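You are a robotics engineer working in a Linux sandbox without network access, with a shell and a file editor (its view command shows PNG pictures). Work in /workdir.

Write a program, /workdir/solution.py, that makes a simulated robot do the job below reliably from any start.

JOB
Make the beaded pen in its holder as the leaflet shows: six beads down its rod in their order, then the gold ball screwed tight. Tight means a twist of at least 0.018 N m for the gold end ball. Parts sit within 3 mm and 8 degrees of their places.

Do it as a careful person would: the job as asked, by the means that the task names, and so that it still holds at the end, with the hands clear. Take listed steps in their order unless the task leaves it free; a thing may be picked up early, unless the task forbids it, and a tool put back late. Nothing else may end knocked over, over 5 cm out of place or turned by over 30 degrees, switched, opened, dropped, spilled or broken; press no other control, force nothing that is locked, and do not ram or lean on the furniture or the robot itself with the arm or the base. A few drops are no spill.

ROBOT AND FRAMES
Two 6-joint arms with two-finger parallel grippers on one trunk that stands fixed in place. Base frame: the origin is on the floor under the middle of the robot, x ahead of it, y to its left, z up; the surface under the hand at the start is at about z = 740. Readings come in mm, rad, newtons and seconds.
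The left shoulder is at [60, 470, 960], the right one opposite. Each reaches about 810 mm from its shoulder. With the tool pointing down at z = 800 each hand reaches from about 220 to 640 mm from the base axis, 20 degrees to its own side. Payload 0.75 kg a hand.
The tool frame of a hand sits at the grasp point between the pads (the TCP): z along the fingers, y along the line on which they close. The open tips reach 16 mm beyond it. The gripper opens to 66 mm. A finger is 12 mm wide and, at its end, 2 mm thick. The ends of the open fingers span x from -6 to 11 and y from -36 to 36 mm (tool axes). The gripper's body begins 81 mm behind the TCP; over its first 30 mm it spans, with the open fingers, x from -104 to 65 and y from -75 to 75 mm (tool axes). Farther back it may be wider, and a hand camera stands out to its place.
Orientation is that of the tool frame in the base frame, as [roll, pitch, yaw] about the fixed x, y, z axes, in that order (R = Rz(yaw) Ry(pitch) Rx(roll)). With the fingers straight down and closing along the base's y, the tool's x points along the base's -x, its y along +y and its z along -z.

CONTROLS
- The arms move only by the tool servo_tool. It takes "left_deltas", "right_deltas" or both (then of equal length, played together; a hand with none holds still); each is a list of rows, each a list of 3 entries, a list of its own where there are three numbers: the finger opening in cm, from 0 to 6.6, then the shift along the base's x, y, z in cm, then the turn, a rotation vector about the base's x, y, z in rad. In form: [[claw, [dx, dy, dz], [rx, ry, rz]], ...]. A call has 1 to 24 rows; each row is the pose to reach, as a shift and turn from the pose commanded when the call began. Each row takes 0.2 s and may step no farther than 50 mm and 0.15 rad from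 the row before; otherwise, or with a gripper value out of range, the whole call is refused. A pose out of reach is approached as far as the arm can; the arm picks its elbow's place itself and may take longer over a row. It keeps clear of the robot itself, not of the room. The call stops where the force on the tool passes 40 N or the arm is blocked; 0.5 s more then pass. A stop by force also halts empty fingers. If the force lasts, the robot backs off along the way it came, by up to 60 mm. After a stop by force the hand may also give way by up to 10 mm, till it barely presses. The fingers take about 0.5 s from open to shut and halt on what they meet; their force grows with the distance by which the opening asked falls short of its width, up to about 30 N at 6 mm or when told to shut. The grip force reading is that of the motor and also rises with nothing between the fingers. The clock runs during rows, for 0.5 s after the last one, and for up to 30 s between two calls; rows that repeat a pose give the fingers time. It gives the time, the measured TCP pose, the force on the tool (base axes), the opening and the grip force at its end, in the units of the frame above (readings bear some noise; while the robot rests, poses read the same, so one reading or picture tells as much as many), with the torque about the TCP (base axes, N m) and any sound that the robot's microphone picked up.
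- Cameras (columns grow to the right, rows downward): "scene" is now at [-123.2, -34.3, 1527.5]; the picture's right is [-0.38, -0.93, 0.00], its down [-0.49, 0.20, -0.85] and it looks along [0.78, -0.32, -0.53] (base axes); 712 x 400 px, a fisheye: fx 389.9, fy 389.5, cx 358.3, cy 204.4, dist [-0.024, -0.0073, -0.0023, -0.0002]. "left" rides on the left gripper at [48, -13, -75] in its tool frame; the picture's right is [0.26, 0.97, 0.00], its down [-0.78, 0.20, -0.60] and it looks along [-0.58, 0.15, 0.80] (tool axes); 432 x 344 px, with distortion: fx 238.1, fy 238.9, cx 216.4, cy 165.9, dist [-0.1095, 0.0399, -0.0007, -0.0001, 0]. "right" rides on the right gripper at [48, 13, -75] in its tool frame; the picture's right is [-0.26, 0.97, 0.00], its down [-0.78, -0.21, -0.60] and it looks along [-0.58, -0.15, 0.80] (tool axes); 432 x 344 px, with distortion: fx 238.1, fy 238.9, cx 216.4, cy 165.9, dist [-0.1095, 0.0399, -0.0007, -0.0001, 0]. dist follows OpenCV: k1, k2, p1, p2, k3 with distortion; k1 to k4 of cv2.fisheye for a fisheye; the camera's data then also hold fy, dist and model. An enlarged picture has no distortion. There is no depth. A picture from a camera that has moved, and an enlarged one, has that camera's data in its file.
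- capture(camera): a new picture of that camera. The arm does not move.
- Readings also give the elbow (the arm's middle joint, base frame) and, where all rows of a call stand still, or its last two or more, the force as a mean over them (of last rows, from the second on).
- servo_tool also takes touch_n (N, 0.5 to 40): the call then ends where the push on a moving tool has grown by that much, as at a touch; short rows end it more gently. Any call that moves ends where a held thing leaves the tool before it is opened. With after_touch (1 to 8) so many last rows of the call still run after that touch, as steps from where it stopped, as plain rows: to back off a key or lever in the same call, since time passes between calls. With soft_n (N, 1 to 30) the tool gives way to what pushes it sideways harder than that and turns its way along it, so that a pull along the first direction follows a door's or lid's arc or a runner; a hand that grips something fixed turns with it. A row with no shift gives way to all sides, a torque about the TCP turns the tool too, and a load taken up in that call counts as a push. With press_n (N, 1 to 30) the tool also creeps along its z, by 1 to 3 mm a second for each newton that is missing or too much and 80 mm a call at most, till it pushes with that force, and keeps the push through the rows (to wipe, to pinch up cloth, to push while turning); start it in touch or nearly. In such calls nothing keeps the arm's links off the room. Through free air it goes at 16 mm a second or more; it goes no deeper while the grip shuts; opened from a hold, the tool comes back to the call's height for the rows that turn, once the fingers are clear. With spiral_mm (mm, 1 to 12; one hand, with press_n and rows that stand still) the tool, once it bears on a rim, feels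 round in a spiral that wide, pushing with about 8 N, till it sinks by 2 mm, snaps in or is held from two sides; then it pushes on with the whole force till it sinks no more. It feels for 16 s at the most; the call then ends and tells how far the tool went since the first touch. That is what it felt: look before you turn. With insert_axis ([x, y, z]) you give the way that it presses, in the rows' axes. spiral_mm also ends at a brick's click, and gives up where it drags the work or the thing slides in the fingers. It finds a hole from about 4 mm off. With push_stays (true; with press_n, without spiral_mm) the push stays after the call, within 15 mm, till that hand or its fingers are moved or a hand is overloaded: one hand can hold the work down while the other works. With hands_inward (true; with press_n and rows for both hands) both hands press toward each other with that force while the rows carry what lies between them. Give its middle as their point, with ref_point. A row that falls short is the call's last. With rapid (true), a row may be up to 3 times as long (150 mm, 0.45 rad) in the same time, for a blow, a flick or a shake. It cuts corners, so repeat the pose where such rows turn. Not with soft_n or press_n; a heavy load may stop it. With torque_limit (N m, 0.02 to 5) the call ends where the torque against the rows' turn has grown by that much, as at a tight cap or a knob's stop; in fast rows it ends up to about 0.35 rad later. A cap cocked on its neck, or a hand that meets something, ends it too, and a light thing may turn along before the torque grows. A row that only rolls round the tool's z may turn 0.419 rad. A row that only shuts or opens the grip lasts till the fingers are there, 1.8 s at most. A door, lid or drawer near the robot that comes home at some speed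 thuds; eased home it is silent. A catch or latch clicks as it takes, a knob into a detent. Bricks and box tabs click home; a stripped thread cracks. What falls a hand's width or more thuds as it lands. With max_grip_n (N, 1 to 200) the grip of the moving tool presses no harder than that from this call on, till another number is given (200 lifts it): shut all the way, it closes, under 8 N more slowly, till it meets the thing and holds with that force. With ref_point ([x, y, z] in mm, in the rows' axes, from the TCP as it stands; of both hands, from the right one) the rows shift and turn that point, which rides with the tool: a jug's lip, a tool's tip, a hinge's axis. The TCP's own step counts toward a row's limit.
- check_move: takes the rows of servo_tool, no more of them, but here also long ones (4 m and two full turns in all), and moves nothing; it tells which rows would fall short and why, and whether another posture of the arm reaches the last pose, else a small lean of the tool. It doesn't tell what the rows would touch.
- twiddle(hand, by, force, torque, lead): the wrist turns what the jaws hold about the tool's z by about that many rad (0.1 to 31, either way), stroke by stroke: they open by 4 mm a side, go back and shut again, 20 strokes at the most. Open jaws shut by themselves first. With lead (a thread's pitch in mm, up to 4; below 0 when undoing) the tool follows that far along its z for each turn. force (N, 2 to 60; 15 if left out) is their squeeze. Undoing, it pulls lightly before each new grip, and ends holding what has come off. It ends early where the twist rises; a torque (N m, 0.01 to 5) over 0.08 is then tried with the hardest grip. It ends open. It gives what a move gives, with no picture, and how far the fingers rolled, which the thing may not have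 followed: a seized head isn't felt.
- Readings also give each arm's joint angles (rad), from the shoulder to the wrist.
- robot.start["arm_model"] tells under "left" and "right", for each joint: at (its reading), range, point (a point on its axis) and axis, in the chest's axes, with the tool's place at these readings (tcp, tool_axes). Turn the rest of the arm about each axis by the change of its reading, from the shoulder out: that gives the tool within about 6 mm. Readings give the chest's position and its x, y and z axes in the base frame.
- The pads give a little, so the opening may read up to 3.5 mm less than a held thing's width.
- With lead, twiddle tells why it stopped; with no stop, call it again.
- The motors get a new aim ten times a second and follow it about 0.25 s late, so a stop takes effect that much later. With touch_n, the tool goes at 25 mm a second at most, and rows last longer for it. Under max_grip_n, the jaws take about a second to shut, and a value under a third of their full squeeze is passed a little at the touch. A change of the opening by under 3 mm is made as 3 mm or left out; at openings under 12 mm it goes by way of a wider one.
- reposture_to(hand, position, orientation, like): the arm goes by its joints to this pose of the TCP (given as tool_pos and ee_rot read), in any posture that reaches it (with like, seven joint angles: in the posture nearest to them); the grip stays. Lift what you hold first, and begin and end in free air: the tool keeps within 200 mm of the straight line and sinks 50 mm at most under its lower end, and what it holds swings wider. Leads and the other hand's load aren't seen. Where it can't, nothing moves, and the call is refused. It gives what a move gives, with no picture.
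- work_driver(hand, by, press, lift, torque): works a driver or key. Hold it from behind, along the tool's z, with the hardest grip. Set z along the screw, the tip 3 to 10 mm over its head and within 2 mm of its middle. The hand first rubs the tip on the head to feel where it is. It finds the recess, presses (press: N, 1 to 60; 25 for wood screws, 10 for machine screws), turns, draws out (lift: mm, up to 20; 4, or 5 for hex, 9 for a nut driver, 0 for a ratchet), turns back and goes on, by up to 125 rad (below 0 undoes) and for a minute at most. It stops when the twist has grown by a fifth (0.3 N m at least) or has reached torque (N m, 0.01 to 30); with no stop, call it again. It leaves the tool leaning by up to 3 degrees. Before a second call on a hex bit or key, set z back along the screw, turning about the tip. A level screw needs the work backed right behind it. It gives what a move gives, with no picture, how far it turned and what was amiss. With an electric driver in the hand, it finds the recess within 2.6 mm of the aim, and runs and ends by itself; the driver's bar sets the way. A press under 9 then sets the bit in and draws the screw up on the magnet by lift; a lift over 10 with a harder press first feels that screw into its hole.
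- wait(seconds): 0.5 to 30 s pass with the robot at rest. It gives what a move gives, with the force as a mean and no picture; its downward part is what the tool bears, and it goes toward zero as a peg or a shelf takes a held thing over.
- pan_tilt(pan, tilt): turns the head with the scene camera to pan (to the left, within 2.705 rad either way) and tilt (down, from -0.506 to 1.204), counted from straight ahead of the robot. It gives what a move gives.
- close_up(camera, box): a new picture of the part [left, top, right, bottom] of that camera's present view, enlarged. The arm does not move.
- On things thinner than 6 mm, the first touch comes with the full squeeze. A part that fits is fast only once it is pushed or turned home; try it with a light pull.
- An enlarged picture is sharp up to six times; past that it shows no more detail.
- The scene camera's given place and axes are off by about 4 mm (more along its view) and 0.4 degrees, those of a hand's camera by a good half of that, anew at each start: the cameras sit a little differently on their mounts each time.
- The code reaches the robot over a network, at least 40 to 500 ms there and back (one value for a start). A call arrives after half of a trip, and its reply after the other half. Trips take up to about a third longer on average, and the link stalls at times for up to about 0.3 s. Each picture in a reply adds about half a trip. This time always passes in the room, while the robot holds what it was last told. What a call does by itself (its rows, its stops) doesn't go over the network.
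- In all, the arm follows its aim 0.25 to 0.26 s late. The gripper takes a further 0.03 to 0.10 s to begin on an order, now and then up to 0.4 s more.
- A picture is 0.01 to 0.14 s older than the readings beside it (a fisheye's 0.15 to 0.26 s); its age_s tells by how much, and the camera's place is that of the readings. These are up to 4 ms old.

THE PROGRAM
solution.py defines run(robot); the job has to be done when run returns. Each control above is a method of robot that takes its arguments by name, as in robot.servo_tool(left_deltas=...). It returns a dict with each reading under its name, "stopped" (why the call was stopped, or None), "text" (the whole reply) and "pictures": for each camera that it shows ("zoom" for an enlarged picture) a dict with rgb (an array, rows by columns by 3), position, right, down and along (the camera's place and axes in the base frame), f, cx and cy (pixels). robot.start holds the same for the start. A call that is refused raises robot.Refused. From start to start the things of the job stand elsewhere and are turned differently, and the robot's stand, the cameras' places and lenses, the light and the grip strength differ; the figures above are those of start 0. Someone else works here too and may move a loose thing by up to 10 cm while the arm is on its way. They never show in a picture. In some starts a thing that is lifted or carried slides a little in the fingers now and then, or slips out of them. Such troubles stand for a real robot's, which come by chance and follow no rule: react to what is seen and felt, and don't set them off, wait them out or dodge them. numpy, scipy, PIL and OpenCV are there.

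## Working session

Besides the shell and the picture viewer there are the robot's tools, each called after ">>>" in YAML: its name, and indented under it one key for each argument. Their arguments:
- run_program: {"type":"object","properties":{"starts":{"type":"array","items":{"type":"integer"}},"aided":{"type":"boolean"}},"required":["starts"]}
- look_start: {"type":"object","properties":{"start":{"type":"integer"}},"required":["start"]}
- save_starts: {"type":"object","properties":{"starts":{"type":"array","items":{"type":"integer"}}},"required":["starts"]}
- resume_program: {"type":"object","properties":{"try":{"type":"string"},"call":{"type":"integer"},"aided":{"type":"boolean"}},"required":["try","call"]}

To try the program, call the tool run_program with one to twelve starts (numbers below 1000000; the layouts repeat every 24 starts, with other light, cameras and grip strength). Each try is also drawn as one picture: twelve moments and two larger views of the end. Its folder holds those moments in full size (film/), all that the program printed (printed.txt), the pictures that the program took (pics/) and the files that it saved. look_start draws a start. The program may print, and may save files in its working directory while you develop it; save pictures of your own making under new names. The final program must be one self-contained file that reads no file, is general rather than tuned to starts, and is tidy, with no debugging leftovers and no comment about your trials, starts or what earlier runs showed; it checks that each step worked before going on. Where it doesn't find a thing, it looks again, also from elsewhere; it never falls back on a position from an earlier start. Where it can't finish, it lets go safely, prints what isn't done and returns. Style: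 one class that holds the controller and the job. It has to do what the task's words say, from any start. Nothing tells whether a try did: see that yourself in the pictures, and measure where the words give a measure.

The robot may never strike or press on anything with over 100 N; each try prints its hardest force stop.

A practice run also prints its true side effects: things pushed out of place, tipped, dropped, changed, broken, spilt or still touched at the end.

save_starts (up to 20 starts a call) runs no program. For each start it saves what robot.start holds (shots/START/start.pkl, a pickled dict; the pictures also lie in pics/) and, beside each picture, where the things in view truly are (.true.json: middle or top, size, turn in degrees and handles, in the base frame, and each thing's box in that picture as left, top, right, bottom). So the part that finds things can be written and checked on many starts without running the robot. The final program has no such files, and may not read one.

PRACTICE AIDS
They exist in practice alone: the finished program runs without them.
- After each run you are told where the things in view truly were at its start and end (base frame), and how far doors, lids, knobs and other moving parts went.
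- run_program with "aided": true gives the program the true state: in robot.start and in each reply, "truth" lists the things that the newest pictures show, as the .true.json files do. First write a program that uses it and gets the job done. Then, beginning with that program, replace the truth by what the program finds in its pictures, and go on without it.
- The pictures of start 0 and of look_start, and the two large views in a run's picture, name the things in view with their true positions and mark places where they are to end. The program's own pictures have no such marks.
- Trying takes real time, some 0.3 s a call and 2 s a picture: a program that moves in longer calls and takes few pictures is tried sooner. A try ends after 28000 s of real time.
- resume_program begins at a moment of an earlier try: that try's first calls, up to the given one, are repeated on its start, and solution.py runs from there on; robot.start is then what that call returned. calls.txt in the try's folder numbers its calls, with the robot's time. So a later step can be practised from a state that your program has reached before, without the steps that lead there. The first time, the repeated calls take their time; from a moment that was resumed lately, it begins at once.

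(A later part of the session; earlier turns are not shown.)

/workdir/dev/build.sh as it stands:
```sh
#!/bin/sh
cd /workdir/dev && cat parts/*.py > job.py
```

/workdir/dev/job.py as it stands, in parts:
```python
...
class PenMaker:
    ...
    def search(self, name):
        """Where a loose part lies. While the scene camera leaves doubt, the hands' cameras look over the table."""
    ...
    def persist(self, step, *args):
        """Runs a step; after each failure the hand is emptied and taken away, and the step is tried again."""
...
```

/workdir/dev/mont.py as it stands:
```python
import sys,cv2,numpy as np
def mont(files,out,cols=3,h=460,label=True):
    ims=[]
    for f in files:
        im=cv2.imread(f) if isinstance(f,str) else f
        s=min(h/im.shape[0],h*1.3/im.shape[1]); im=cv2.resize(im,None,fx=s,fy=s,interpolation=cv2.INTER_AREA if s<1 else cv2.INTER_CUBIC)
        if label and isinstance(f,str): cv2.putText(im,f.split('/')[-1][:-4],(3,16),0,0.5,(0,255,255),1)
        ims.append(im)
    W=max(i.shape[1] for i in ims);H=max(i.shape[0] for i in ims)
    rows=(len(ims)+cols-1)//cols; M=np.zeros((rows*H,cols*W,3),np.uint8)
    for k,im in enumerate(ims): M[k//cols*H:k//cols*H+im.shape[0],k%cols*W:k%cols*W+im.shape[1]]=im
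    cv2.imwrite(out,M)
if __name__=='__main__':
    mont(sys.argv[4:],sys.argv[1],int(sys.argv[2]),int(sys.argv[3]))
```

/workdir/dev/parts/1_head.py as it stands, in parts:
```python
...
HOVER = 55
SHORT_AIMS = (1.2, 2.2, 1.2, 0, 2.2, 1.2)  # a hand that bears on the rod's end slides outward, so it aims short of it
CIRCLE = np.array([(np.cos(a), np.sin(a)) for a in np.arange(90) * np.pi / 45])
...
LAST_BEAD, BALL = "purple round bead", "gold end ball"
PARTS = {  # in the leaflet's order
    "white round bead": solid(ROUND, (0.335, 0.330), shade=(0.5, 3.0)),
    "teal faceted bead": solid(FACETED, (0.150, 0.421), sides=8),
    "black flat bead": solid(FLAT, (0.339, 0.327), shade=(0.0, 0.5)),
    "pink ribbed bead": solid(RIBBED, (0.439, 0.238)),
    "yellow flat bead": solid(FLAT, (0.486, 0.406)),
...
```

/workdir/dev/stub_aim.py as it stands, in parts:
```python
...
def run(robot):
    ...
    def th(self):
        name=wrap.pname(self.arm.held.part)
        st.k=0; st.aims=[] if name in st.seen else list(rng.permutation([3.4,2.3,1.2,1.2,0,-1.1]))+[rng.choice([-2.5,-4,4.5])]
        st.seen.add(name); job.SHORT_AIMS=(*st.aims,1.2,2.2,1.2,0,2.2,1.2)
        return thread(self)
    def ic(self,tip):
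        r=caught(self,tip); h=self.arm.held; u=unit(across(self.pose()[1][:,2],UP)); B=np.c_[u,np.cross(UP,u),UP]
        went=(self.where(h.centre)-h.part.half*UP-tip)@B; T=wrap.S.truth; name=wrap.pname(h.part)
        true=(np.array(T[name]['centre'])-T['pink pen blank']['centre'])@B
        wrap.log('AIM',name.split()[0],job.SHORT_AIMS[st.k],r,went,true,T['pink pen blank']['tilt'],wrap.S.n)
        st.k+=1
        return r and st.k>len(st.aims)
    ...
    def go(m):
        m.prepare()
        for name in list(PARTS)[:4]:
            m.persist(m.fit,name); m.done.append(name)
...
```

>>> run_program:
  starts: [254,230,90,61,20,11,26,33]
  aided: true

```text
start 254: the program ran to its end; ended at 899 s after 726 calls; force stops 0; side effects: none; picture: runs/056_start254/film.png
truly, at the start (base frame, mm): white round bead middle [410.0, 124.0, 748.0], turned 125.0 degrees; teal faceted bead middle [538.0, 146.0, 752.0], turned -180.0 degrees; black flat bead middle [569.0, -78.0, 763.0], turned -57.0 degrees; pink ribbed bead middle [405.0, 175.0, 751.0], turned 64.0 degrees; yellow flat bead middle [507.0, -86.0, 763.0], turned -57.0 degrees; purple round bead middle [451.0, 49.0, 748.0], turned -35.0 degrees; gold end ball middle [573.0, 146.0, 748.0], turned -121.0 degrees; bead board middle [560.0, -116.0, 752.0], turned -57.0 degrees; red round bead middle [566.0, -177.0, 766.0], turned -57.0 degrees; pink pen blank middle [525.0, 110.0, 829.0], turned -90.0 degrees; green ribbed bead middle [598.0, -124.0, 769.0], turned -57.0 degrees
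truly, at the end (base frame, mm): white round bead middle [525.0, 111.0, 825.0], turned 164.0 degrees; teal faceted bead middle [525.0, 111.0, 841.0], turned -105.0 degrees; black flat bead middle [525.0, 111.0, 854.0], turned -113.0 degrees; pink ribbed bead middle [525.0, 111.0, 869.0], turned -59.0 degrees; purple round bead middle [451.0, 49.0, 748.0], turned -35.0 degrees; gold end ball middle [573.0, 146.0, 748.0], turned -121.0 degrees; blue faceted bead middle [553.0, 322.0, 765.0], turned -90.0 degrees; brown supply box middle [610.0, -390.0, 767.0], turned -94.0 degrees; bead board middle [525.0, 295.0, 752.0], turned -90.0 degrees; white supply box middle [600.0, 610.0, 767.0], turned -87.0 degrees
Setback: the white round bead isn't where it seemed to be
Setback: the part has turned in the fingers
calls 726 t 894 cpu 94

start 230: the program ran to its end; ended at 873 s after 673 calls; force stops 0; side effects: none; picture: runs/056_start230/film.png
truly, at the start (base frame, mm): white round bead middle [410.0, 124.0, 748.0], turned 125.0 degrees; teal faceted bead middle [538.0, 146.0, 752.0], turned -180.0 degrees; pink ribbed bead middle [405.0, 175.0, 751.0], turned 64.0 degrees; gold end ball middle [573.0, 146.0, 748.0], turned -121.0 degrees; pink pen blank middle [525.0, 110.0, 829.0], turned -90.0 degrees; bead board middle [525.0, 295.0, 752.0], turned -90.0 degrees; blue faceted bead middle [553.0, 322.0, 765.0], turned -90.0 degrees
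truly, at the end (base frame, mm): white round bead middle [525.0, 110.0, 825.0], turned 27.0 degrees; teal faceted bead middle [525.0, 110.0, 841.0], turned -68.0 degrees; black flat bead middle [525.0, 109.0, 854.0], turned -127.0 degrees; pink ribbed bead middle [524.0, 109.0, 869.0], turned -62.0 degrees; gold end ball middle [573.0, 146.0, 748.0], turned -121.0 degrees; blue faceted bead middle [553.0, 322.0, 765.0], turned -90.0 degrees; brown supply box middle [610.0, -390.0, 767.0], turned -94.0 degrees; bead board middle [525.0, 295.0, 752.0], turned -90.0 degrees; white supply box middle [600.0, 610.0, 767.0], turned -87.0 degrees
calls 673 t 868 cpu 83

start 90: the program ran to its end; ended at 797 s after 642 calls; force stops 0; side effects: none; picture: runs/056_start90/film.png
truly, at the start (base frame, mm): white round bead middle [555.0, -116.0, 748.0], turned 170.0 degrees; teal faceted bead middle [601.0, 1.0, 747.0], turned 83.0 degrees; black flat bead middle [478.0, -194.0, 763.0], turned -87.0 degrees; pink ribbed bead middle [381.0, 173.0, 751.0], turned -123.0 degrees; yellow flat bead middle [420.0, -170.0, 763.0], turned -87.0 degrees; purple round bead middle [534.0, 274.0, 760.0], turned 149.0 degrees; gold end ball middle [567.0, 200.0, 748.0], turned 10.0 degrees; pink pen blank middle [475.0, 10.0, 829.0], turned -90.0 degrees; bead board middle [479.0, 206.0, 752.0], turned -98.0 degrees; blue faceted bead middle [510.0, 229.0, 765.0], turned -98.0 degrees; red round bead middle [426.0, -278.0, 766.0], turned -87.0 degrees; green ribbed bead middle [480.0, -248.0, 769.0], turned -87.0 degrees; bead board middle [451.0, -223.0, 752.0], turned -87.0 degrees
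truly, at the end (base frame, mm): white round bead middle [474.0, 10.0, 825.0], turned 167.0 degrees; teal faceted bead middle [474.0, 10.0, 841.0], turned 71.0 degrees; black flat bead middle [474.0, 10.0, 854.0], turned 26.0 degrees; pink ribbed bead middle [474.0, 10.0, 869.0], turned 68.0 degrees; yellow flat bead middle [422.0, -169.0, 763.0], turned -87.0 degrees; purple round bead middle [534.0, 274.0, 760.0], turned 149.0 degrees; gold end ball middle [567.0, 200.0, 748.0], turned 10.0 degrees; white supply box middle [550.0, 510.0, 767.0], turned -87.0 degrees; brown supply box middle [560.0, -490.0, 767.0], turned -94.0 degrees; blue faceted bead middle [510.0, 229.0, 765.0], turned -98.0 degrees; bead board middle [479.0, 206.0, 752.0], turned -98.0 degrees; bead board middle [452.0, -222.0, 752.0], turned -88.0 degrees
calls 642 t 792 cpu 91

start 61: the program ran to its end; ended at 859 s after 648 calls; force stops 0; side effects: none; picture: runs/056_start61/film.png
truly, at the start (base frame, mm): white round bead middle [457.0, -306.0, 760.0], turned -10.0 degrees; teal faceted bead middle [429.0, -65.0, 747.0], turned -138.0 degrees; black flat bead middle [504.0, -215.0, 763.0], turned -118.0 degrees; pink ribbed bead middle [418.0, 294.0, 751.0], turned 171.0 degrees; yellow flat bead middle [467.0, -165.0, 763.0], turned -118.0 degrees; purple round bead middle [596.0, 76.0, 748.0], turned -74.0 degrees; gold end ball middle [358.0, 135.0, 748.0], turned 71.0 degrees; pink pen blank middle [475.0, -40.0, 829.0], turned -90.0 degrees; bead board middle [475.0, 145.0, 752.0], turned -90.0 degrees; blue faceted bead middle [503.0, 172.0, 765.0], turned -90.0 degrees; red round bead middle [416.0, -261.0, 766.0], turned -118.0 degrees;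 green ribbed bead middle [479.0, -263.0, 769.0], turned -118.0 degrees; bead board middle [466.0, -226.0, 752.0], turned -118.0 degrees; brown supply box middle [560.0, -540.0, 767.0], turned -94.0 degrees; leaflet middle [725.0, -66.0, 873.0], turned -91.0 degrees
truly, at the end (base frame, mm): white round bead middle [475.0, -40.0, 825.0], turned -114.0 degrees; teal faceted bead middle [475.0, -40.0, 841.0], turned -90.0 degrees; black flat bead middle [475.0, -40.0, 854.0], turned -102.0 degrees; pink ribbed bead middle [475.0, -41.0, 869.0], turned -27.0 degrees; yellow flat bead middle [466.0, -166.0, 763.0], turned -118.0 degrees; purple round bead middle [596.0, 76.0, 748.0], turned -74.0 degrees; gold end ball middle [358.0, 135.0, 748.0], turned 71.0 degrees; white supply box middle [550.0, 460.0, 767.0], turned -87.0 degrees; brown supply box middle [560.0, -540.0, 767.0], turned -94.0 degrees; bead board middle [465.0, -227.0, 752.0], turned -118.0 degrees; blue faceted bead middle [503.0, 172.0, 765.0], turned -90.0 degrees
calls 648 t 854 cpu 87

start 20: the program ran to its end; ended at 1065 s after 758 calls; force stops 0; side effects: none; picture: runs/056_start20/film.png
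truly, at the start (base frame, mm): white round bead middle [358.0, 33.0, 748.0], turned -144.0 degrees; teal faceted bead middle [569.0, 26.0, 747.0], turned 49.0 degrees; black flat bead middle [493.0, -178.0, 763.0], turned -81.0 degrees; pink ribbed bead middle [365.0, -42.0, 751.0], turned 147.0 degrees; yellow flat bead middle [434.0, -160.0, 763.0], turned -81.0 degrees; purple round bead middle [597.0, 134.0, 748.0], turned 23.0 degrees; gold end ball middle [423.0, 157.0, 760.0], turned 16.0 degrees; blue faceted bead middle [473.0, 150.0, 765.0], turned -87.0 degrees; bead board middle [446.0, 122.0, 752.0], turned -87.0 degrees; pink pen blank middle [475.0, -40.0, 829.0], turned -90.0 degrees; red round bead middle [451.0, -267.0, 766.0], turned -81.0 degrees; green ribbed bead middle [502.0, -231.0, 769.0], turned -81.0 degrees; bead board middle [470.0, -209.0, 752.0], turned -81.0 degrees
truly, at the end (base frame, mm): white round bead middle [475.0, -40.0, 825.0], turned -160.0 degrees; teal faceted bead middle [475.0, -40.0, 841.0], turned 16.0 degrees; black flat bead middle [475.0, -40.0, 854.0], turned -157.0 degrees; pink ribbed bead middle [475.0, -40.0, 869.0], turned 153.0 degrees; yellow flat bead middle [433.0, -160.0, 763.0], turned -81.0 degrees; purple round bead middle [597.0, 134.0, 748.0], turned 23.0 degrees; gold end ball middle [423.0, 157.0, 760.0], turned 16.0 degrees; white supply box middle [550.0, 460.0, 767.0], turned -87.0 degrees; brown supply box middle [560.0, -540.0, 767.0], turned -94.0 degrees; bead board middle [470.0, -209.0, 752.0], turned -81.0 degrees
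calls 758 t 1059 cpu 79

start 11: the program ran to its end; ended at 831 s after 677 calls; force stops 0; side effects: none; picture: runs/056_start11/film.png
truly, at the start (base frame, mm): teal faceted bead middle [428.0, -32.0, 747.0], turned -82.0 degrees; black flat bead middle [411.0, -182.0, 763.0], turned -127.0 degrees; pink ribbed bead middle [576.0, 169.0, 751.0], turned 28.0 degrees; yellow flat bead middle [383.0, -127.0, 763.0], turned -127.0 degrees; purple round bead middle [379.0, 32.0, 748.0], turned 69.0 degrees; gold end ball middle [466.0, 85.0, 748.0], turned -54.0 degrees; pink pen blank middle [475.0, 10.0, 829.0], turned -90.0 degrees; bead board middle [475.0, 195.0, 752.0], turned -90.0 degrees; blue faceted bead middle [503.0, 222.0, 765.0], turned -90.0 degrees; red round bead middle [318.0, -213.0, 766.0], turned -127.0 degrees; green ribbed bead middle [379.0, -226.0, 769.0], turned -127.0 degrees; bead board middle [373.0, -187.0, 752.0], turned -127.0 degrees
truly, at the end (base frame, mm): white round bead middle [475.0, 10.0, 825.0], turned -157.0 degrees; teal faceted bead middle [475.0, 11.0, 841.0], turned -120.0 degrees; black flat bead middle [474.0, 11.0, 854.0], turned 67.0 degrees; pink ribbed bead middle [475.0, 10.0, 869.0], turned 25.0 degrees; yellow flat bead middle [383.0, -126.0, 763.0], turned -127.0 degrees; purple round bead middle [379.0, 32.0, 748.0], turned 69.0 degrees; gold end ball middle [466.0, 85.0, 748.0], turned -54.0 degrees; white supply box middle [550.0, 510.0, 767.0], turned -87.0 degrees; brown supply box middle [560.0, -490.0, 767.0], turned -94.0 degrees; blue faceted bead middle [503.0, 222.0, 765.0], turned -90.0 degrees; green ribbed bead middle [379.0, -225.0, 769.0], turned -127.0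 degrees; bead board middle [475.0, 195.0, 752.0], turned -90.0 degrees
calls 677 t 826 cpu 94

start 26: the program ran to its end; ended at 1142 s after 936 calls; force stops 0; side effects: none; picture: runs/056_start26/film.png
truly, at the start (base frame, mm): white round bead middle [574.0, 86.0, 748.0], turned -33.0 degrees; teal faceted bead middle [415.0, 234.0, 747.0], turned 158.0 degrees; black flat bead middle [533.0, -154.0, 763.0], turned -64.0 degrees; pink ribbed bead middle [651.0, 104.0, 751.0], turned 24.0 degrees; yellow flat bead middle [470.0, -155.0, 763.0], turned -64.0 degrees; gold end ball middle [412.0, 198.0, 748.0], turned -9.0 degrees; pink pen blank middle [525.0, 10.0, 829.0], turned -90.0 degrees; bead board middle [525.0, 195.0, 752.0], turned -90.0 degrees; blue faceted bead middle [553.0, 222.0, 765.0], turned -90.0 degrees; bead board middle [520.0, -191.0, 752.0], turned -64.0 degrees; red round bead middle [519.0, -252.0, 766.0], turned -64.0 degrees; green ribbed bead middle [557.0, -203.0, 769.0], turned -64.0 degrees
truly, at the end (base frame, mm): white round bead middle [524.0, 10.0, 825.0], turned -10.0 degrees; teal faceted bead middle [524.0, 10.0, 841.0], turned 23.0 degrees; pink ribbed bead middle [197.0, -14.0, 751.0], turned -175.0 degrees; gold end ball middle [412.0, 198.0, 748.0], turned -9.0 degrees; brown supply box middle [610.0, -490.0, 767.0], turned -94.0 degrees; white supply box middle [600.0, 510.0, 767.0], turned -87.0 degrees; red round bead middle [518.0, -253.0, 766.0], turned -63.0 degrees; blue faceted bead middle [553.0, 222.0, 765.0], turned -90.0 degrees; green ribbed bead middle [555.0, -203.0, 769.0], turned -63.0 degrees; bead board middle [518.0, -192.0, 752.0], turned -63.0 degrees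; bead board middle [525.0, 195.0, 752.0], turned -90.0 degrees
Setback: the part has turned in the fingers
Setback: the left arm stopped short: stopped in row 3 (left hand): the held thing left the tool; the commanded pose is now the measured one
Setback: the pink ribbed bead is nowhere to be seen
Setback: the pink ribbed bead isn't where it seemed to be
Setback: the pink ribbed bead is nowhere to be seen
Setback: the pink ribbed bead is nowhere to be seen
Setback: the pink ribbed bead is nowhere to be seen
Setback: the pink ribbed bead is nowhere to be seen
Setback: the pink ribbed bead is nowhere to be seen
Traceback (most recent call last):
  File "/workdir/dev/wrap.py", line 119, in go
    try: (fn or job.PenMaker.make)(m)
         ~~~~~~~~~~~~~~~~~~~~~~~~~^^^
  File "solution.py", line 24, in go
    m.persist(m.fit,name); m.done.append(name)
    ~~~~~~~~~^^^^^^^^^^^^
  File "/workdir/dev/job.py", line 1344, in persist
    raise RuntimeError(trouble) from None
RuntimeError: the pink ribbed bead is nowhere to be seen

calls 936 t 1142 cpu 161

start 33: the program ran to its end; ended at 671 s after 570 calls; force stops 0; side effects: none; picture: runs/056_start33/film.png
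truly, at the start (base frame, mm): white round bead middle [401.0, -14.0, 748.0], turned -176.0 degrees; teal faceted bead middle [515.0, 142.0, 747.0], turned -144.0 degrees; black flat bead middle [546.0, -73.0, 763.0], turned -60.0 degrees; pink ribbed bead middle [592.0, 148.0, 751.0], turned 51.0 degrees; yellow flat bead middle [484.0, -77.0, 763.0], turned -60.0 degrees; purple round bead middle [438.0, 140.0, 748.0], turned -179.0 degrees; pink pen blank middle [525.0, 60.0, 829.0], turned -90.0 degrees; bead board middle [525.0, 245.0, 752.0], turned -90.0 degrees; blue faceted bead middle [553.0, 272.0, 765.0], turned -90.0 degrees; red round bead middle [537.0, -171.0, 766.0], turned -60.0 degrees; bead board middle [535.0, -111.0, 752.0], turned -60.0 degrees; green ribbed bead middle [573.0, -120.0, 769.0], turned -60.0 degrees
truly, at the end (base frame, mm): white round bead middle [525.0, 60.0, 825.0], turned -154.0 degrees; teal faceted bead middle [525.0, 61.0, 841.0], turned -109.0 degrees; black flat bead middle [525.0, 60.0, 854.0], turned 30.0 degrees; pink ribbed bead middle [525.0, 60.0, 869.0], turned 27.0 degrees; purple round bead middle [438.0, 140.0, 748.0], turned -179.0 degrees; brown supply box middle [610.0, -440.0, 767.0], turned -94.0 degrees; blue faceted bead middle [553.0, 272.0, 765.0], turned -90.0 degrees; white supply box middle [600.0, 560.0, 767.0], turned -87.0 degrees; bead board middle [525.0, 245.0, 752.0], turned -90.0 degrees
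Setback: the part has turned in the fingers
calls 570 t 665 cpu 74
```

```bash
cd /workdir; cat > /tmp/c.py <<'E'
import re,glob,numpy as np,collections
np.set_printoptions(precision=1,suppress=True,linewidth=200)
rows=[]
for f in sorted(glob.glob('/workdir/runs/056*/log.txt')):
    for l in open(f):
        if m:=re.search(r'AIM (\w+) ([-\d.]+) (\w+) \[(.*?)\] \[(.*?)\] (\S+) (\d+)',l):
            rows.append((f.split('/')[3],m[1],float(m[2]),m[3]=='True',np.array(m[4].split(),float),np.array(m[5].split(),float),m[6],m[7]))
for a in sorted({r[2] for r in rows}):
    r=[x for x in rows if x[2]==a]; deep=[x for x in r if x[4][2]<-8]
    print(f'short {a:5.1f} n={len(r):3d} caught={sum(x[3] for x in r):3d} deep={len(deep):3d}', 'went of deep',np.mean([x[4] for x in deep],0) if deep else '', np.std([x[4] for x in deep],0) if deep else '')
print('misses with short>=1.2, and deep ones that were refused or far off')
for x in rows:
    if (not x[3] and x[2]>=1.2) or x[4][2]<-8 and (not x[3] or np.hypot(*x[5][:2])>3): print(*x)
E
python3 /tmp/c.py
```

```text
short  -4.0 n= 15 caught=  0 deep=  5 went of deep [  6.7   0.3 -24.6] [0.9 0.7 1.1]
short  -2.5 n= 10 caught=  1 deep=  1 went of deep [  3.    0.5 -28. ] [0. 0. 0.]
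short  -1.1 n= 32 caught= 18 deep= 18 went of deep [  0.8   0.  -28.3] [0.5 0.9 1.2]
short   0.0 n= 32 caught= 27 deep= 27 went of deep [  0.4  -0.  -26.6] [0.7 0.6 4.5]
short   1.2 n= 95 caught= 89 deep= 89 went of deep [ -0.9  -0.  -27.9] [0.7 0.7 1.3]
short   2.2 n=  4 caught=  2 deep=  2 went of deep [ -0.2  -0.8 -18.6] [0.8 0.4 8.7]
short   2.3 n= 30 caught= 25 deep= 26 went of deep [ -1.9   0.2 -28. ] [0.8 0.7 1.4]
short   3.4 n= 31 caught= 11 deep= 20 went of deep [ -3.   -0.1 -27.6] [0.7 0.8 1.9]
short   4.5 n=  5 caught=  0 deep=  0 went of deep  
misses with short>=1.2, and deep ones that were refused or far off
056_start11 white 2.3 False [ 0.3  1.1 -0.6] [ 0.2  2.8 92. ] 1 18
056_start11 white 3.4 False [-0.7  0.4 -0.3] [-0.6  0.8 92. ] 1 23
056_start11 white 1.2 False [0.6 0.  0.3] [-0.8  2.1 93. ] 1 54
056_start11 white 2.2 False [-0.7 -0.6 -0.4] [-1.4  0.1 93. ] 1 67
056_start11 white 1.2 False [ 0.6  0.  -0. ] [ 0.7  0.7 93. ] 1 74
056_start11 teal 3.4 False [-0.8  1.8  0.1] [-1.5  2.8 91. ] 1 90
056_start11 black 1.2 False [ 0.4  0.5 -0.9] [-0.7  2.1 88. ] 1 164
056_start11 black 3.4 False [-1.2  0.5  0.1] [-0.7  2.1 88. ] 1 169
056_start11 pink 3.4 False [ -3.8  -0.6 -27.5] [-1.4 -0.  66. ] 1 203
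056_start11 pink 4.5 False [-1.7  0.5  0.6] [-2.9  1.3 94. ] 1 218
056_start20 white 2.3 False [-2.   1.4 -0.4] [-2.5  2.  92. ] 0 19
056_start20 white -4.0 False [  7.9  -1.  -23.7] [ 9.2 -0.7 68. ] 1 44
056_start20 teal 0.0 True [  0.9  -0.8 -12.6] [ 2.3 -2.  78. ] 1 59
056_start20 teal 2.3 False [0.5 0.5 0.7] [ 1.4  0.2 91. ] 1 79
056_start20 teal -4.0 False [  6.2   0.8 -23.5] [10.6  0.5 67. ] 1 89
056_start20 teal 1.2 False [ 0.  -2.5 -6.9] [-1.2 -1.6 83. ] 1 94
056_start20 black 3.4 False [-0.4  1.1 -0.2] [-1.4  1.5 88. ] 1 132
056_start20 black 1.2 False [1.1 2.  0.1] [ 0.8  2.1 88. ] 1 152
056_start20 black 2.2 False [ 0.5 -0.4 -0.4] [-0.7 -0.7 88. ] 1 157
056_start20 pink 3.4 False [ -3.3  -1.1 -29.8] [-0.7 -0.7 63. ] 1 191
056_start230 teal 3.4 False [ -3.6   0.1 -29.9] [-0.8 -0.6 60. ] 1 77
056_start230 black 3.4 False [ -3.5   0.1 -29.2] [ 0.  0. 58.] 0 128
056_start230 black 4.5 False [-1.3 -0.1  1. ] [-1.6 -1.2 88. ] 1 147
056_start254 white 2.3 False [ -3.3   1.  -31.8] [ 0.  0. 59.] 0 38
056_start254 black 3.4 False [ -4.   -0.6 -29.4] [-0.9 -2.  58. ] 1 118
056_start254 pink -4.0 False [  6.4   0.3 -25.7] [10.6 -0.4 67. ] 2 194
056_start26 white -4.0 False [  7.4   1.2 -24.1] [ 8.5 -0.1 67. ] 1 43
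056_start26 teal 3.4 False [ -3.6  -0.  -28.9] [-0.7 -0.7 62. ] 1 63
056_start26 black 3.4 False [-0.6  1.1 -0.2] [-1.4  0.  88. ] 1 135
056_start26 black 4.5 False [-2.9  1.2  1.2] [-4.2  1.5 89. ] 1 140
056_start26 pink 3.4 False [-1.2 -0.5  0.6] [-2.2 -0.5 94. ] 1 156
056_start33 white 3.4 False [-1.   0.2  0. ] [-2.1  0.6 92. ] 1 19
056_start33 white 2.3 False [-0.4  0.9  0. ] [-2.1  0.8 92. ] 1 39
056_start33 teal 3.4 False [-0.3  0.9  0.7] [-4.2  1.7 91. ] 1 69
056_start61 white 3.4 False [ -3.4  -0.9 -29.6] [-0.6  0.8 63. ] 0 50
056_start61 teal 3.4 False [-1.  -0.1 -0.9] [-2.1  0.8 91. ] 1 96
056_start61 teal 4.5 False [-2.3  0.6 -1. ] [-1.3  1.5 91. ] 0 101
056_start61 pink 3.4 False [ -3.8  -0.9 -28.9] [-1.4 -0.2 64. ] 1 177
056_start61 pink 1.2 False [ 0.9 -0.6  0.7] [-0.6 -0.8 95. ] 0 205
056_start90 white 3.4 False [-1.9 -0.7 -0.3] [-0.7 -0.7 92. ] 1 38
056_start90 white -4.0 False [  5.5   0.4 -26.1] [ 8.5  1.1 66. ] 1 43
056_start90 teal 3.4 False [-1.4 -0.3 -0.2] [-2.1  0.8 91. ] 0 67
056_start90 black 3.4 False [ -3.5   0.6 -28.3] [-1.4  0.  60. ] 1 130
056_start90 black 4.5 False [-2.1 -0.3 -0.6] [-2.2 -0.6 88. ] 1 155
```

```bash
cd /workdir; grep -n "held thing left\|turned in the fingers\|> put_on\|> set_down\|> pick" runs/056_start26/log.txt | cut -c1-170 | head -40
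```

```text
27:  34   41.0 > put_on r white round bead
31:  38   45.1  > pick r white round bead
271: 197  232.0 > put_on l teal faceted bead
274: 199  232.0  > pick l teal faceted bead
502: 348  408.7 > put_on l black flat bead
505: 350  408.7  > pick l black flat bead
747: 512  600.1 > put_on r pink ribbed bead
750: 514  600.1  > pick r pink ribbed bead
914: 621  731.8    RAISE RuntimeError('the part has turned in the fingers')
915: 621  731.8   RAISE RuntimeError('the part has turned in the fingers')
916: 621  731.8  RAISE RuntimeError('the part has turned in the fingers')
920: 622  733.1  > set_down l
921: 624  739.9   STOPPED stopped in row 3 (left hand): the held thing left the tool [-2.3, 3.2, 0.8] [-0.02, -0.07, -0.03] 0.0
922: 624  739.9   RAISE RuntimeError('the left arm stopped short: stopped in row 3 (left hand): the held thing left the tool; the commanded pose is now the measured one')
925: 629  749.0 > put_on l pink ribbed bead
928: 632  749.0  > pick l pink ribbed bead
960: 672  804.5 > put_on r pink ribbed bead
963: 675  804.5  > pick r pink ribbed bead
999: 721  870.1 > put_on l pink ribbed bead
1002: 724  870.1  > pick l pink ribbed bead
1034: 764  924.2 > put_on r pink ribbed bead
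1037: 767  924.2  > pick r pink ribbed bead
1069: 807  979.5 > put_on r pink ribbed bead
1072: 810  979.5  > pick r pink ribbed bead
1104: 850 1034.3 > put_on r pink ribbed bead
1107: 853 1034.3  > pick r pink ribbed bead
1138: 893 1088.3 > put_on r pink ribbed bead
1141: 896 1088.3  > pick r pink ribbed bead
```

```bash
cd /workdir; sed -n '747,924p' runs/056_start26/log.txt | grep -E "inspect|AIM|plan_grasp|set_fingers|STOPPED|set_down|withdraw|> thread" | cut -c1-190; ls runs/056_start26/dbg/*.jpg | awk -F/ '{print $NF}' | sed -n '145,200p' | tr '\n' ' '
```

```text
 514  600.1   = plan_grasp left heading=-30 radial=-32 tilt=37 op=38.1 merit=24.4
 532  628.2   = set_fingers 0 -> 23.0 F=[-7.1 4.3 2.7] M=-0.030
 535  631.4   = inspect c=[4.4 -0.0 10.1] lean=35.0 side=2.9 op=23.0 pink@535:[650.0, 105.0, 792.0] t0 y25
 535  631.4  > thread l
 546  644.8    = inspect c=[4.4 -0.0 10.2] lean=34.9 side=3.0 op=23.0 pink@546:[525.0, 10.0, 931.0] t1 y11
 552  652.0   = inspect c=[4.4 -0.0 10.2] lean=34.6 side=3.1 op=23.0 pink@552:[524.0, 10.0, 923.0] t2 y11
 552  652.0   AIM pink 3.4 False [-1.2 -0.5 0.6] [-2.2 -0.5 94.0] 1 156
 552  652.0   > withdraw l
 560  660.3    = inspect c=[4.4 -0.0 10.2] lean=34.6 side=3.0 op=23.0 pink@560:[527.0, 9.0, 930.0] t0 y11
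 571  673.5   = inspect c=[4.4 -0.0 10.3] lean=35.8 side=3.3 op=23.0 pink@571:[525.0, 10.0, 894.0] t1 y11
 571  673.5   AIM pink 0.0 True [-1.5 0.7 -27.9] [0.0 0.0 65.0] 0 161
 571  673.5   > withdraw l
 580  683.1    = inspect c=[4.5 0.0 10.2] lean=35.5 side=3.1 op=22.9 pink@580:[526.0, 8.0, 929.0] t1 y12
 587  692.1   = inspect c=[4.5 -0.0 10.2] lean=35.7 side=2.9 op=22.9 pink@587:[525.0, 10.0, 894.0] t1 y11
 587  692.1   AIM pink 1.2 True [-1.5 0.8 -28.5] [0.0 0.0 65.0] 0 166
 587  692.1   > withdraw l
 595  700.6    = inspect c=[4.5 0.0 10.2] lean=35.5 side=3.1 op=22.9 pink@595:[527.0, 10.0, 930.0] t1 y12
 603  710.4   = inspect c=[4.5 -0.0 10.3] lean=35.4 side=3.1 op=22.9 pink@603:[525.0, 9.0, 893.0] t1 y12
 603  710.4   AIM pink 1.2 True [-1.1 -1.0 -29.1] [0.7 -0.8 64.0] 1 171
 603  710.4   > withdraw l
 611  718.9    = inspect c=[4.6 -0.0 10.1] lean=35.3 side=2.9 op=22.9 pink@611:[527.0, 8.0, 931.0] t0 y12
 615  723.2   = inspect c=[4.3 0.0 9.8] lean=53.1 side=6.5 op=22.3 pink@615:[528.0, 4.0, 921.0] t18 y22
 615  723.2   AIM pink -1.1 False [4.6 -1.9 -0.7] [7.0 -1.9 92.0] 1 177
 615  723.2   > withdraw l
 621  731.8  > withdraw l
 622  733.1  > set_down l
 624  739.9   STOPPED stopped in row 3 (left hand): the held thing left the tool [-2.3, 3.2, 0.8] [-0.02, -0.07, -0.03] 0.0
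 626  741.8  = set_fingers 38.1 -> 38.0 F=[-1.4 1.1 -0.3] M=0.028
153_541_rod.jpg 154_546_track_pink.jpg 155_546_rod.jpg 156_552_track_pink.jpg 157_555_rod.jpg 158_557_rod.jpg 159_560_track_pink.jpg 160_560_rod.jpg 161_571_track_pink.jpg 162_574_rod.jpg 163_576_rod.jpg 164_580_track_pink.jpg 165_580_rod.jpg 166_587_track_pink.jpg 167_590_rod.jpg 168_592_rod.jpg 169_595_track_pink.jpg 170_595_rod.jpg 171_603_track_pink.jpg 172_606_rod.jpg 173_608_rod.jpg 174_611_track_pink.jpg 175_611_rod.jpg 176_615_track_pink.jpg 177_615_recog_pink.jpg 178_618_rod.jpg 179_620_rod.jpg 180_718_recog_pink.jpg 181_719_recog_pink.jpg 
```

```bash
cd /workdir; grep -E "AIM white|= align" runs/056_start11/log.txt | head -26 | cut -c1-175; D=runs/056_start11/dbg; E=runs/056_start20/dbg; python3 dev/mont.py /tmp/m4.png 5 300 $(ls $D/018_*jpg $D/054_*jpg $D/067_*jpg $D/074_*jpg $D/164_*jpg $E/094_*jpg $E/152_*jpg $E/157_*jpg $E/059_*jpg runs/056_start61/dbg/205_*jpg)
```

```text
  58   76.7   = align tip=[476.9 7.0 912.2] off=[0.6 0.1 6.9] elbow=1.114 pink@58:[475.0, 10.0, 829.0] t0 y-90 whit@58:[475.0, 11.0, 928.0] t2 y-136
  66   86.6   AIM white 1.2 True [-0.5 0.3 -29.1] [0.1 1.4 63.0] 1 13
  74   95.6   = align tip=[476.0 8.0 912.3] off=[0.8 -0.1 6.8] elbow=1.14 pink@74:[475.0, 11.0, 829.0] t1 y-90 whit@74:[474.0, 12.0, 928.0] t1 y-136
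  78  100.5   AIM white 2.3 False [0.3 1.1 -0.6] [0.2 2.8 92.0] 1 18
  87  110.2   = align tip=[476.6 7.1 912.0] off=[0.3 -0.4 5.6] elbow=1.124 pink@87:[475.0, 10.0, 829.0] t0 y-90 whit@87:[475.0, 11.0, 927.0] t2 y-136
  91  115.1   AIM white 3.4 False [-0.7 0.4 -0.3] [-0.6 0.8 92.0] 1 23
 100  124.5   = align tip=[477.8 6.9 911.9] off=[-0.2 0.9 5.9] elbow=1.119 pink@100:[475.0, 10.0, 829.0] t0 y-90 whit@100:[475.0, 12.0, 927.0] t1 y-136
 107  132.9   AIM white 0.0 True [0.4 0.8 -27.2] [0.8 0.6 65.0] 1 28
 115  141.8   = align tip=[477.8 8.5 912.0] off=[-1.1 -0.5 8.2] elbow=1.107 pink@115:[475.0, 11.0, 829.0] t1 y-90 whit@115:[475.0, 12.0, 929.0] t2 y-136
 123  151.9   AIM white 1.2 True [-0.4 -0.8 -28.9] [1.4 -0.1 63.0] 1 33
 134  164.0   = align tip=[477.3 8.1 912.5] off=[-0.4 0.2 7.9] elbow=1.087 pink@134:[475.0, 11.0, 829.0] t1 y-90 whit@134:[475.0, 12.0, 929.0] t3 y-136
 141  172.0   AIM white -1.1 True [0.5 -1.0 -27.8] [1.4 -0.1 65.0] 1 38
 149  180.7   = align tip=[477.3 8.7 912.2] off=[-0.8 0.1 7.3] elbow=1.079 pink@149:[475.0, 11.0, 829.0] t1 y-90 whit@149:[474.0, 13.0, 929.0] t3 y-136
 159  192.4   AIM white -2.5 False [4.0 -0.7 -3.5] [5.0 0.4 89.0] 1 44
 170  206.0   = align tip=[475.7 6.3 912.1] off=[0.1 1.1 10.1] elbow=0.918 pink@170:[475.0, 10.0, 829.0] t0 y-90 whit@170:[474.0, 11.0, 931.0] t34 y-142
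 175  213.2   AIM white 1.2 False [0.6 0.0 0.3] [-0.8 2.1 93.0] 1 54
 189  231.1   = align tip=[477.7 6.3 912.3] off=[-0.5 0.2 9.3] elbow=1.274 pink@189:[475.0, 10.0, 829.0] t1 y-90 whit@189:[474.0, 11.0, 931.0] t24 y-139
 193  237.2   AIM white 2.2 False [-0.7 -0.6 -0.4] [-1.4 0.1 93.0] 1 67
 202  247.9   = align tip=[479.2 6.3 911.8] off=[-0.0 0.5 5.4] elbow=1.422 pink@202:[475.0, 10.0, 829.0] t1 y-90 whit@202:[475.0, 12.0, 927.0] t16 y-149
 207  254.8   AIM white 1.2 False [0.6 0.0 -0.0] [0.7 0.7 93.0] 1 74
 215  264.8   = align tip=[478.4 6.6 911.7] off=[-0.5 0.9 6.4] elbow=1.452 pink@215:[475.0, 10.0, 829.0] t1 y-90 whit@215:[474.0, 13.0, 928.0] t14 y-149
 222  274.9   AIM white 0 True [1.6 -1.5 -9.9] [1.4 -0.1 83.0] 1 81
 253  320.2   = align tip=[477.0 11.7 912.0] off=[-0.8 -0.3 8.9] elbow=1.335 pink@253:[475.0, 10.0, 829.0] t1 y-90 teal@253:[476.0, 10.0, 929.0] t1 y-130
 268  337.1   = align tip=[476.7 9.2 911.8] off=[0.9 0.4 7.3] elbow=1.319 pink@268:[475.0, 10.0, 829.0] t0 y-90 teal@268:[477.0, 9.0, 927.0] t1 y-129
 280  350.4   = align tip=[477.9 9.3 911.8] off=[-0.2 -0.7 5.6] elbow=1.311 pink@280:[476.0, 10.0, 829.0] t1 y-90 teal@280:[477.0, 7.0, 925.0] t0 y-129
 296  369.4   = align tip=[476.4 10.2 911.8] off=[0.6 -1.2 8.9] elbow=1.332 pink@296:[475.0, 10.0, 829.0] t0 y-90 teal@296:[477.0, 8.0, 929.0] t1 y-129
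```

View /tmp/m4.png

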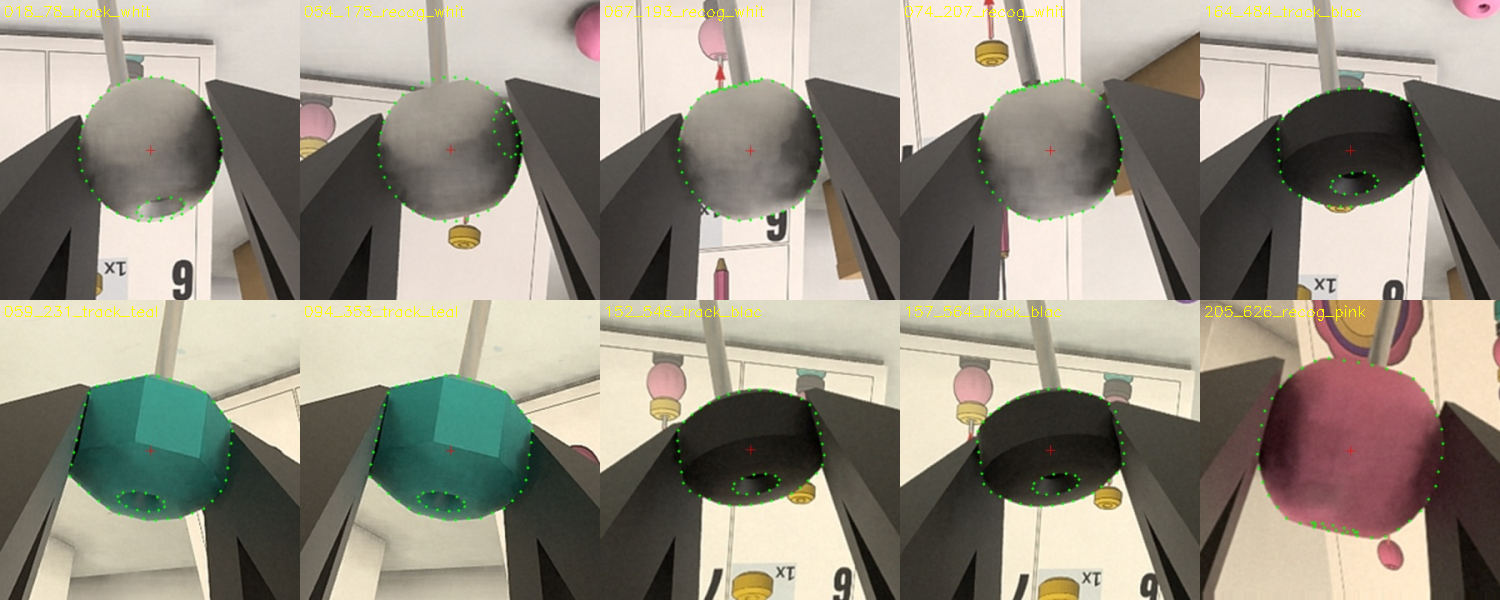

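```bash
cd /workdir; sed -i 's/^SHORT_AIMS = (1.2, 2.2, 1.2, 0, 2.2, 1.2)/SHORT_AIMS = (1.2, 1.2, 2.4, 0, 2.4, 0)/' dev/parts/1_head.py; sh dev/build.sh; grep -n SHORT_AIMS dev/job.py
python3 - <<'E'
s=open('/workdir/dev/stub_aim.py').read()
s=s.replace("[] if name in st.seen else list(rng.permutation([3.4,2.3,1.2,1.2,0,-1.1]))+[rng.choice([-2.5,-4,4.5])]","[] if name in st.seen else list(rng.permutation([2.4,1.2,1.2,0,0])) if name==BALL else [1.2,1.2] if name==LAST_BEAD else []")
s=s.replace("(*st.aims,1.2,2.2,1.2,0,2.2,1.2)","(*st.aims,1.2,1.2,2.4,0,2.4,0)").replace("list(PARTS)[:4]","PARTS").replace("m.persist(m.fit,name)","m.persist(m.put_on,name)")
s=s.replace("true=(np.array(T[name]['centre'])-T['pink pen blank']['centre'])@B","true=(np.array(T[name]['centre'])-T[LAST_BEAD if name==BALL else 'pink pen blank']['centre'])@B")
open('/workdir/dev/stub_aim2.py','w').write(s)
E
cp dev/stub_aim2.py solution.py
```

```text
31:SHORT_AIMS = (1.2, 1.2, 2.4, 0, 2.4, 0)  # a hand that bears on the rod's end slides outward, so it aims short of it
1261:        for short in SHORT_AIMS:
```

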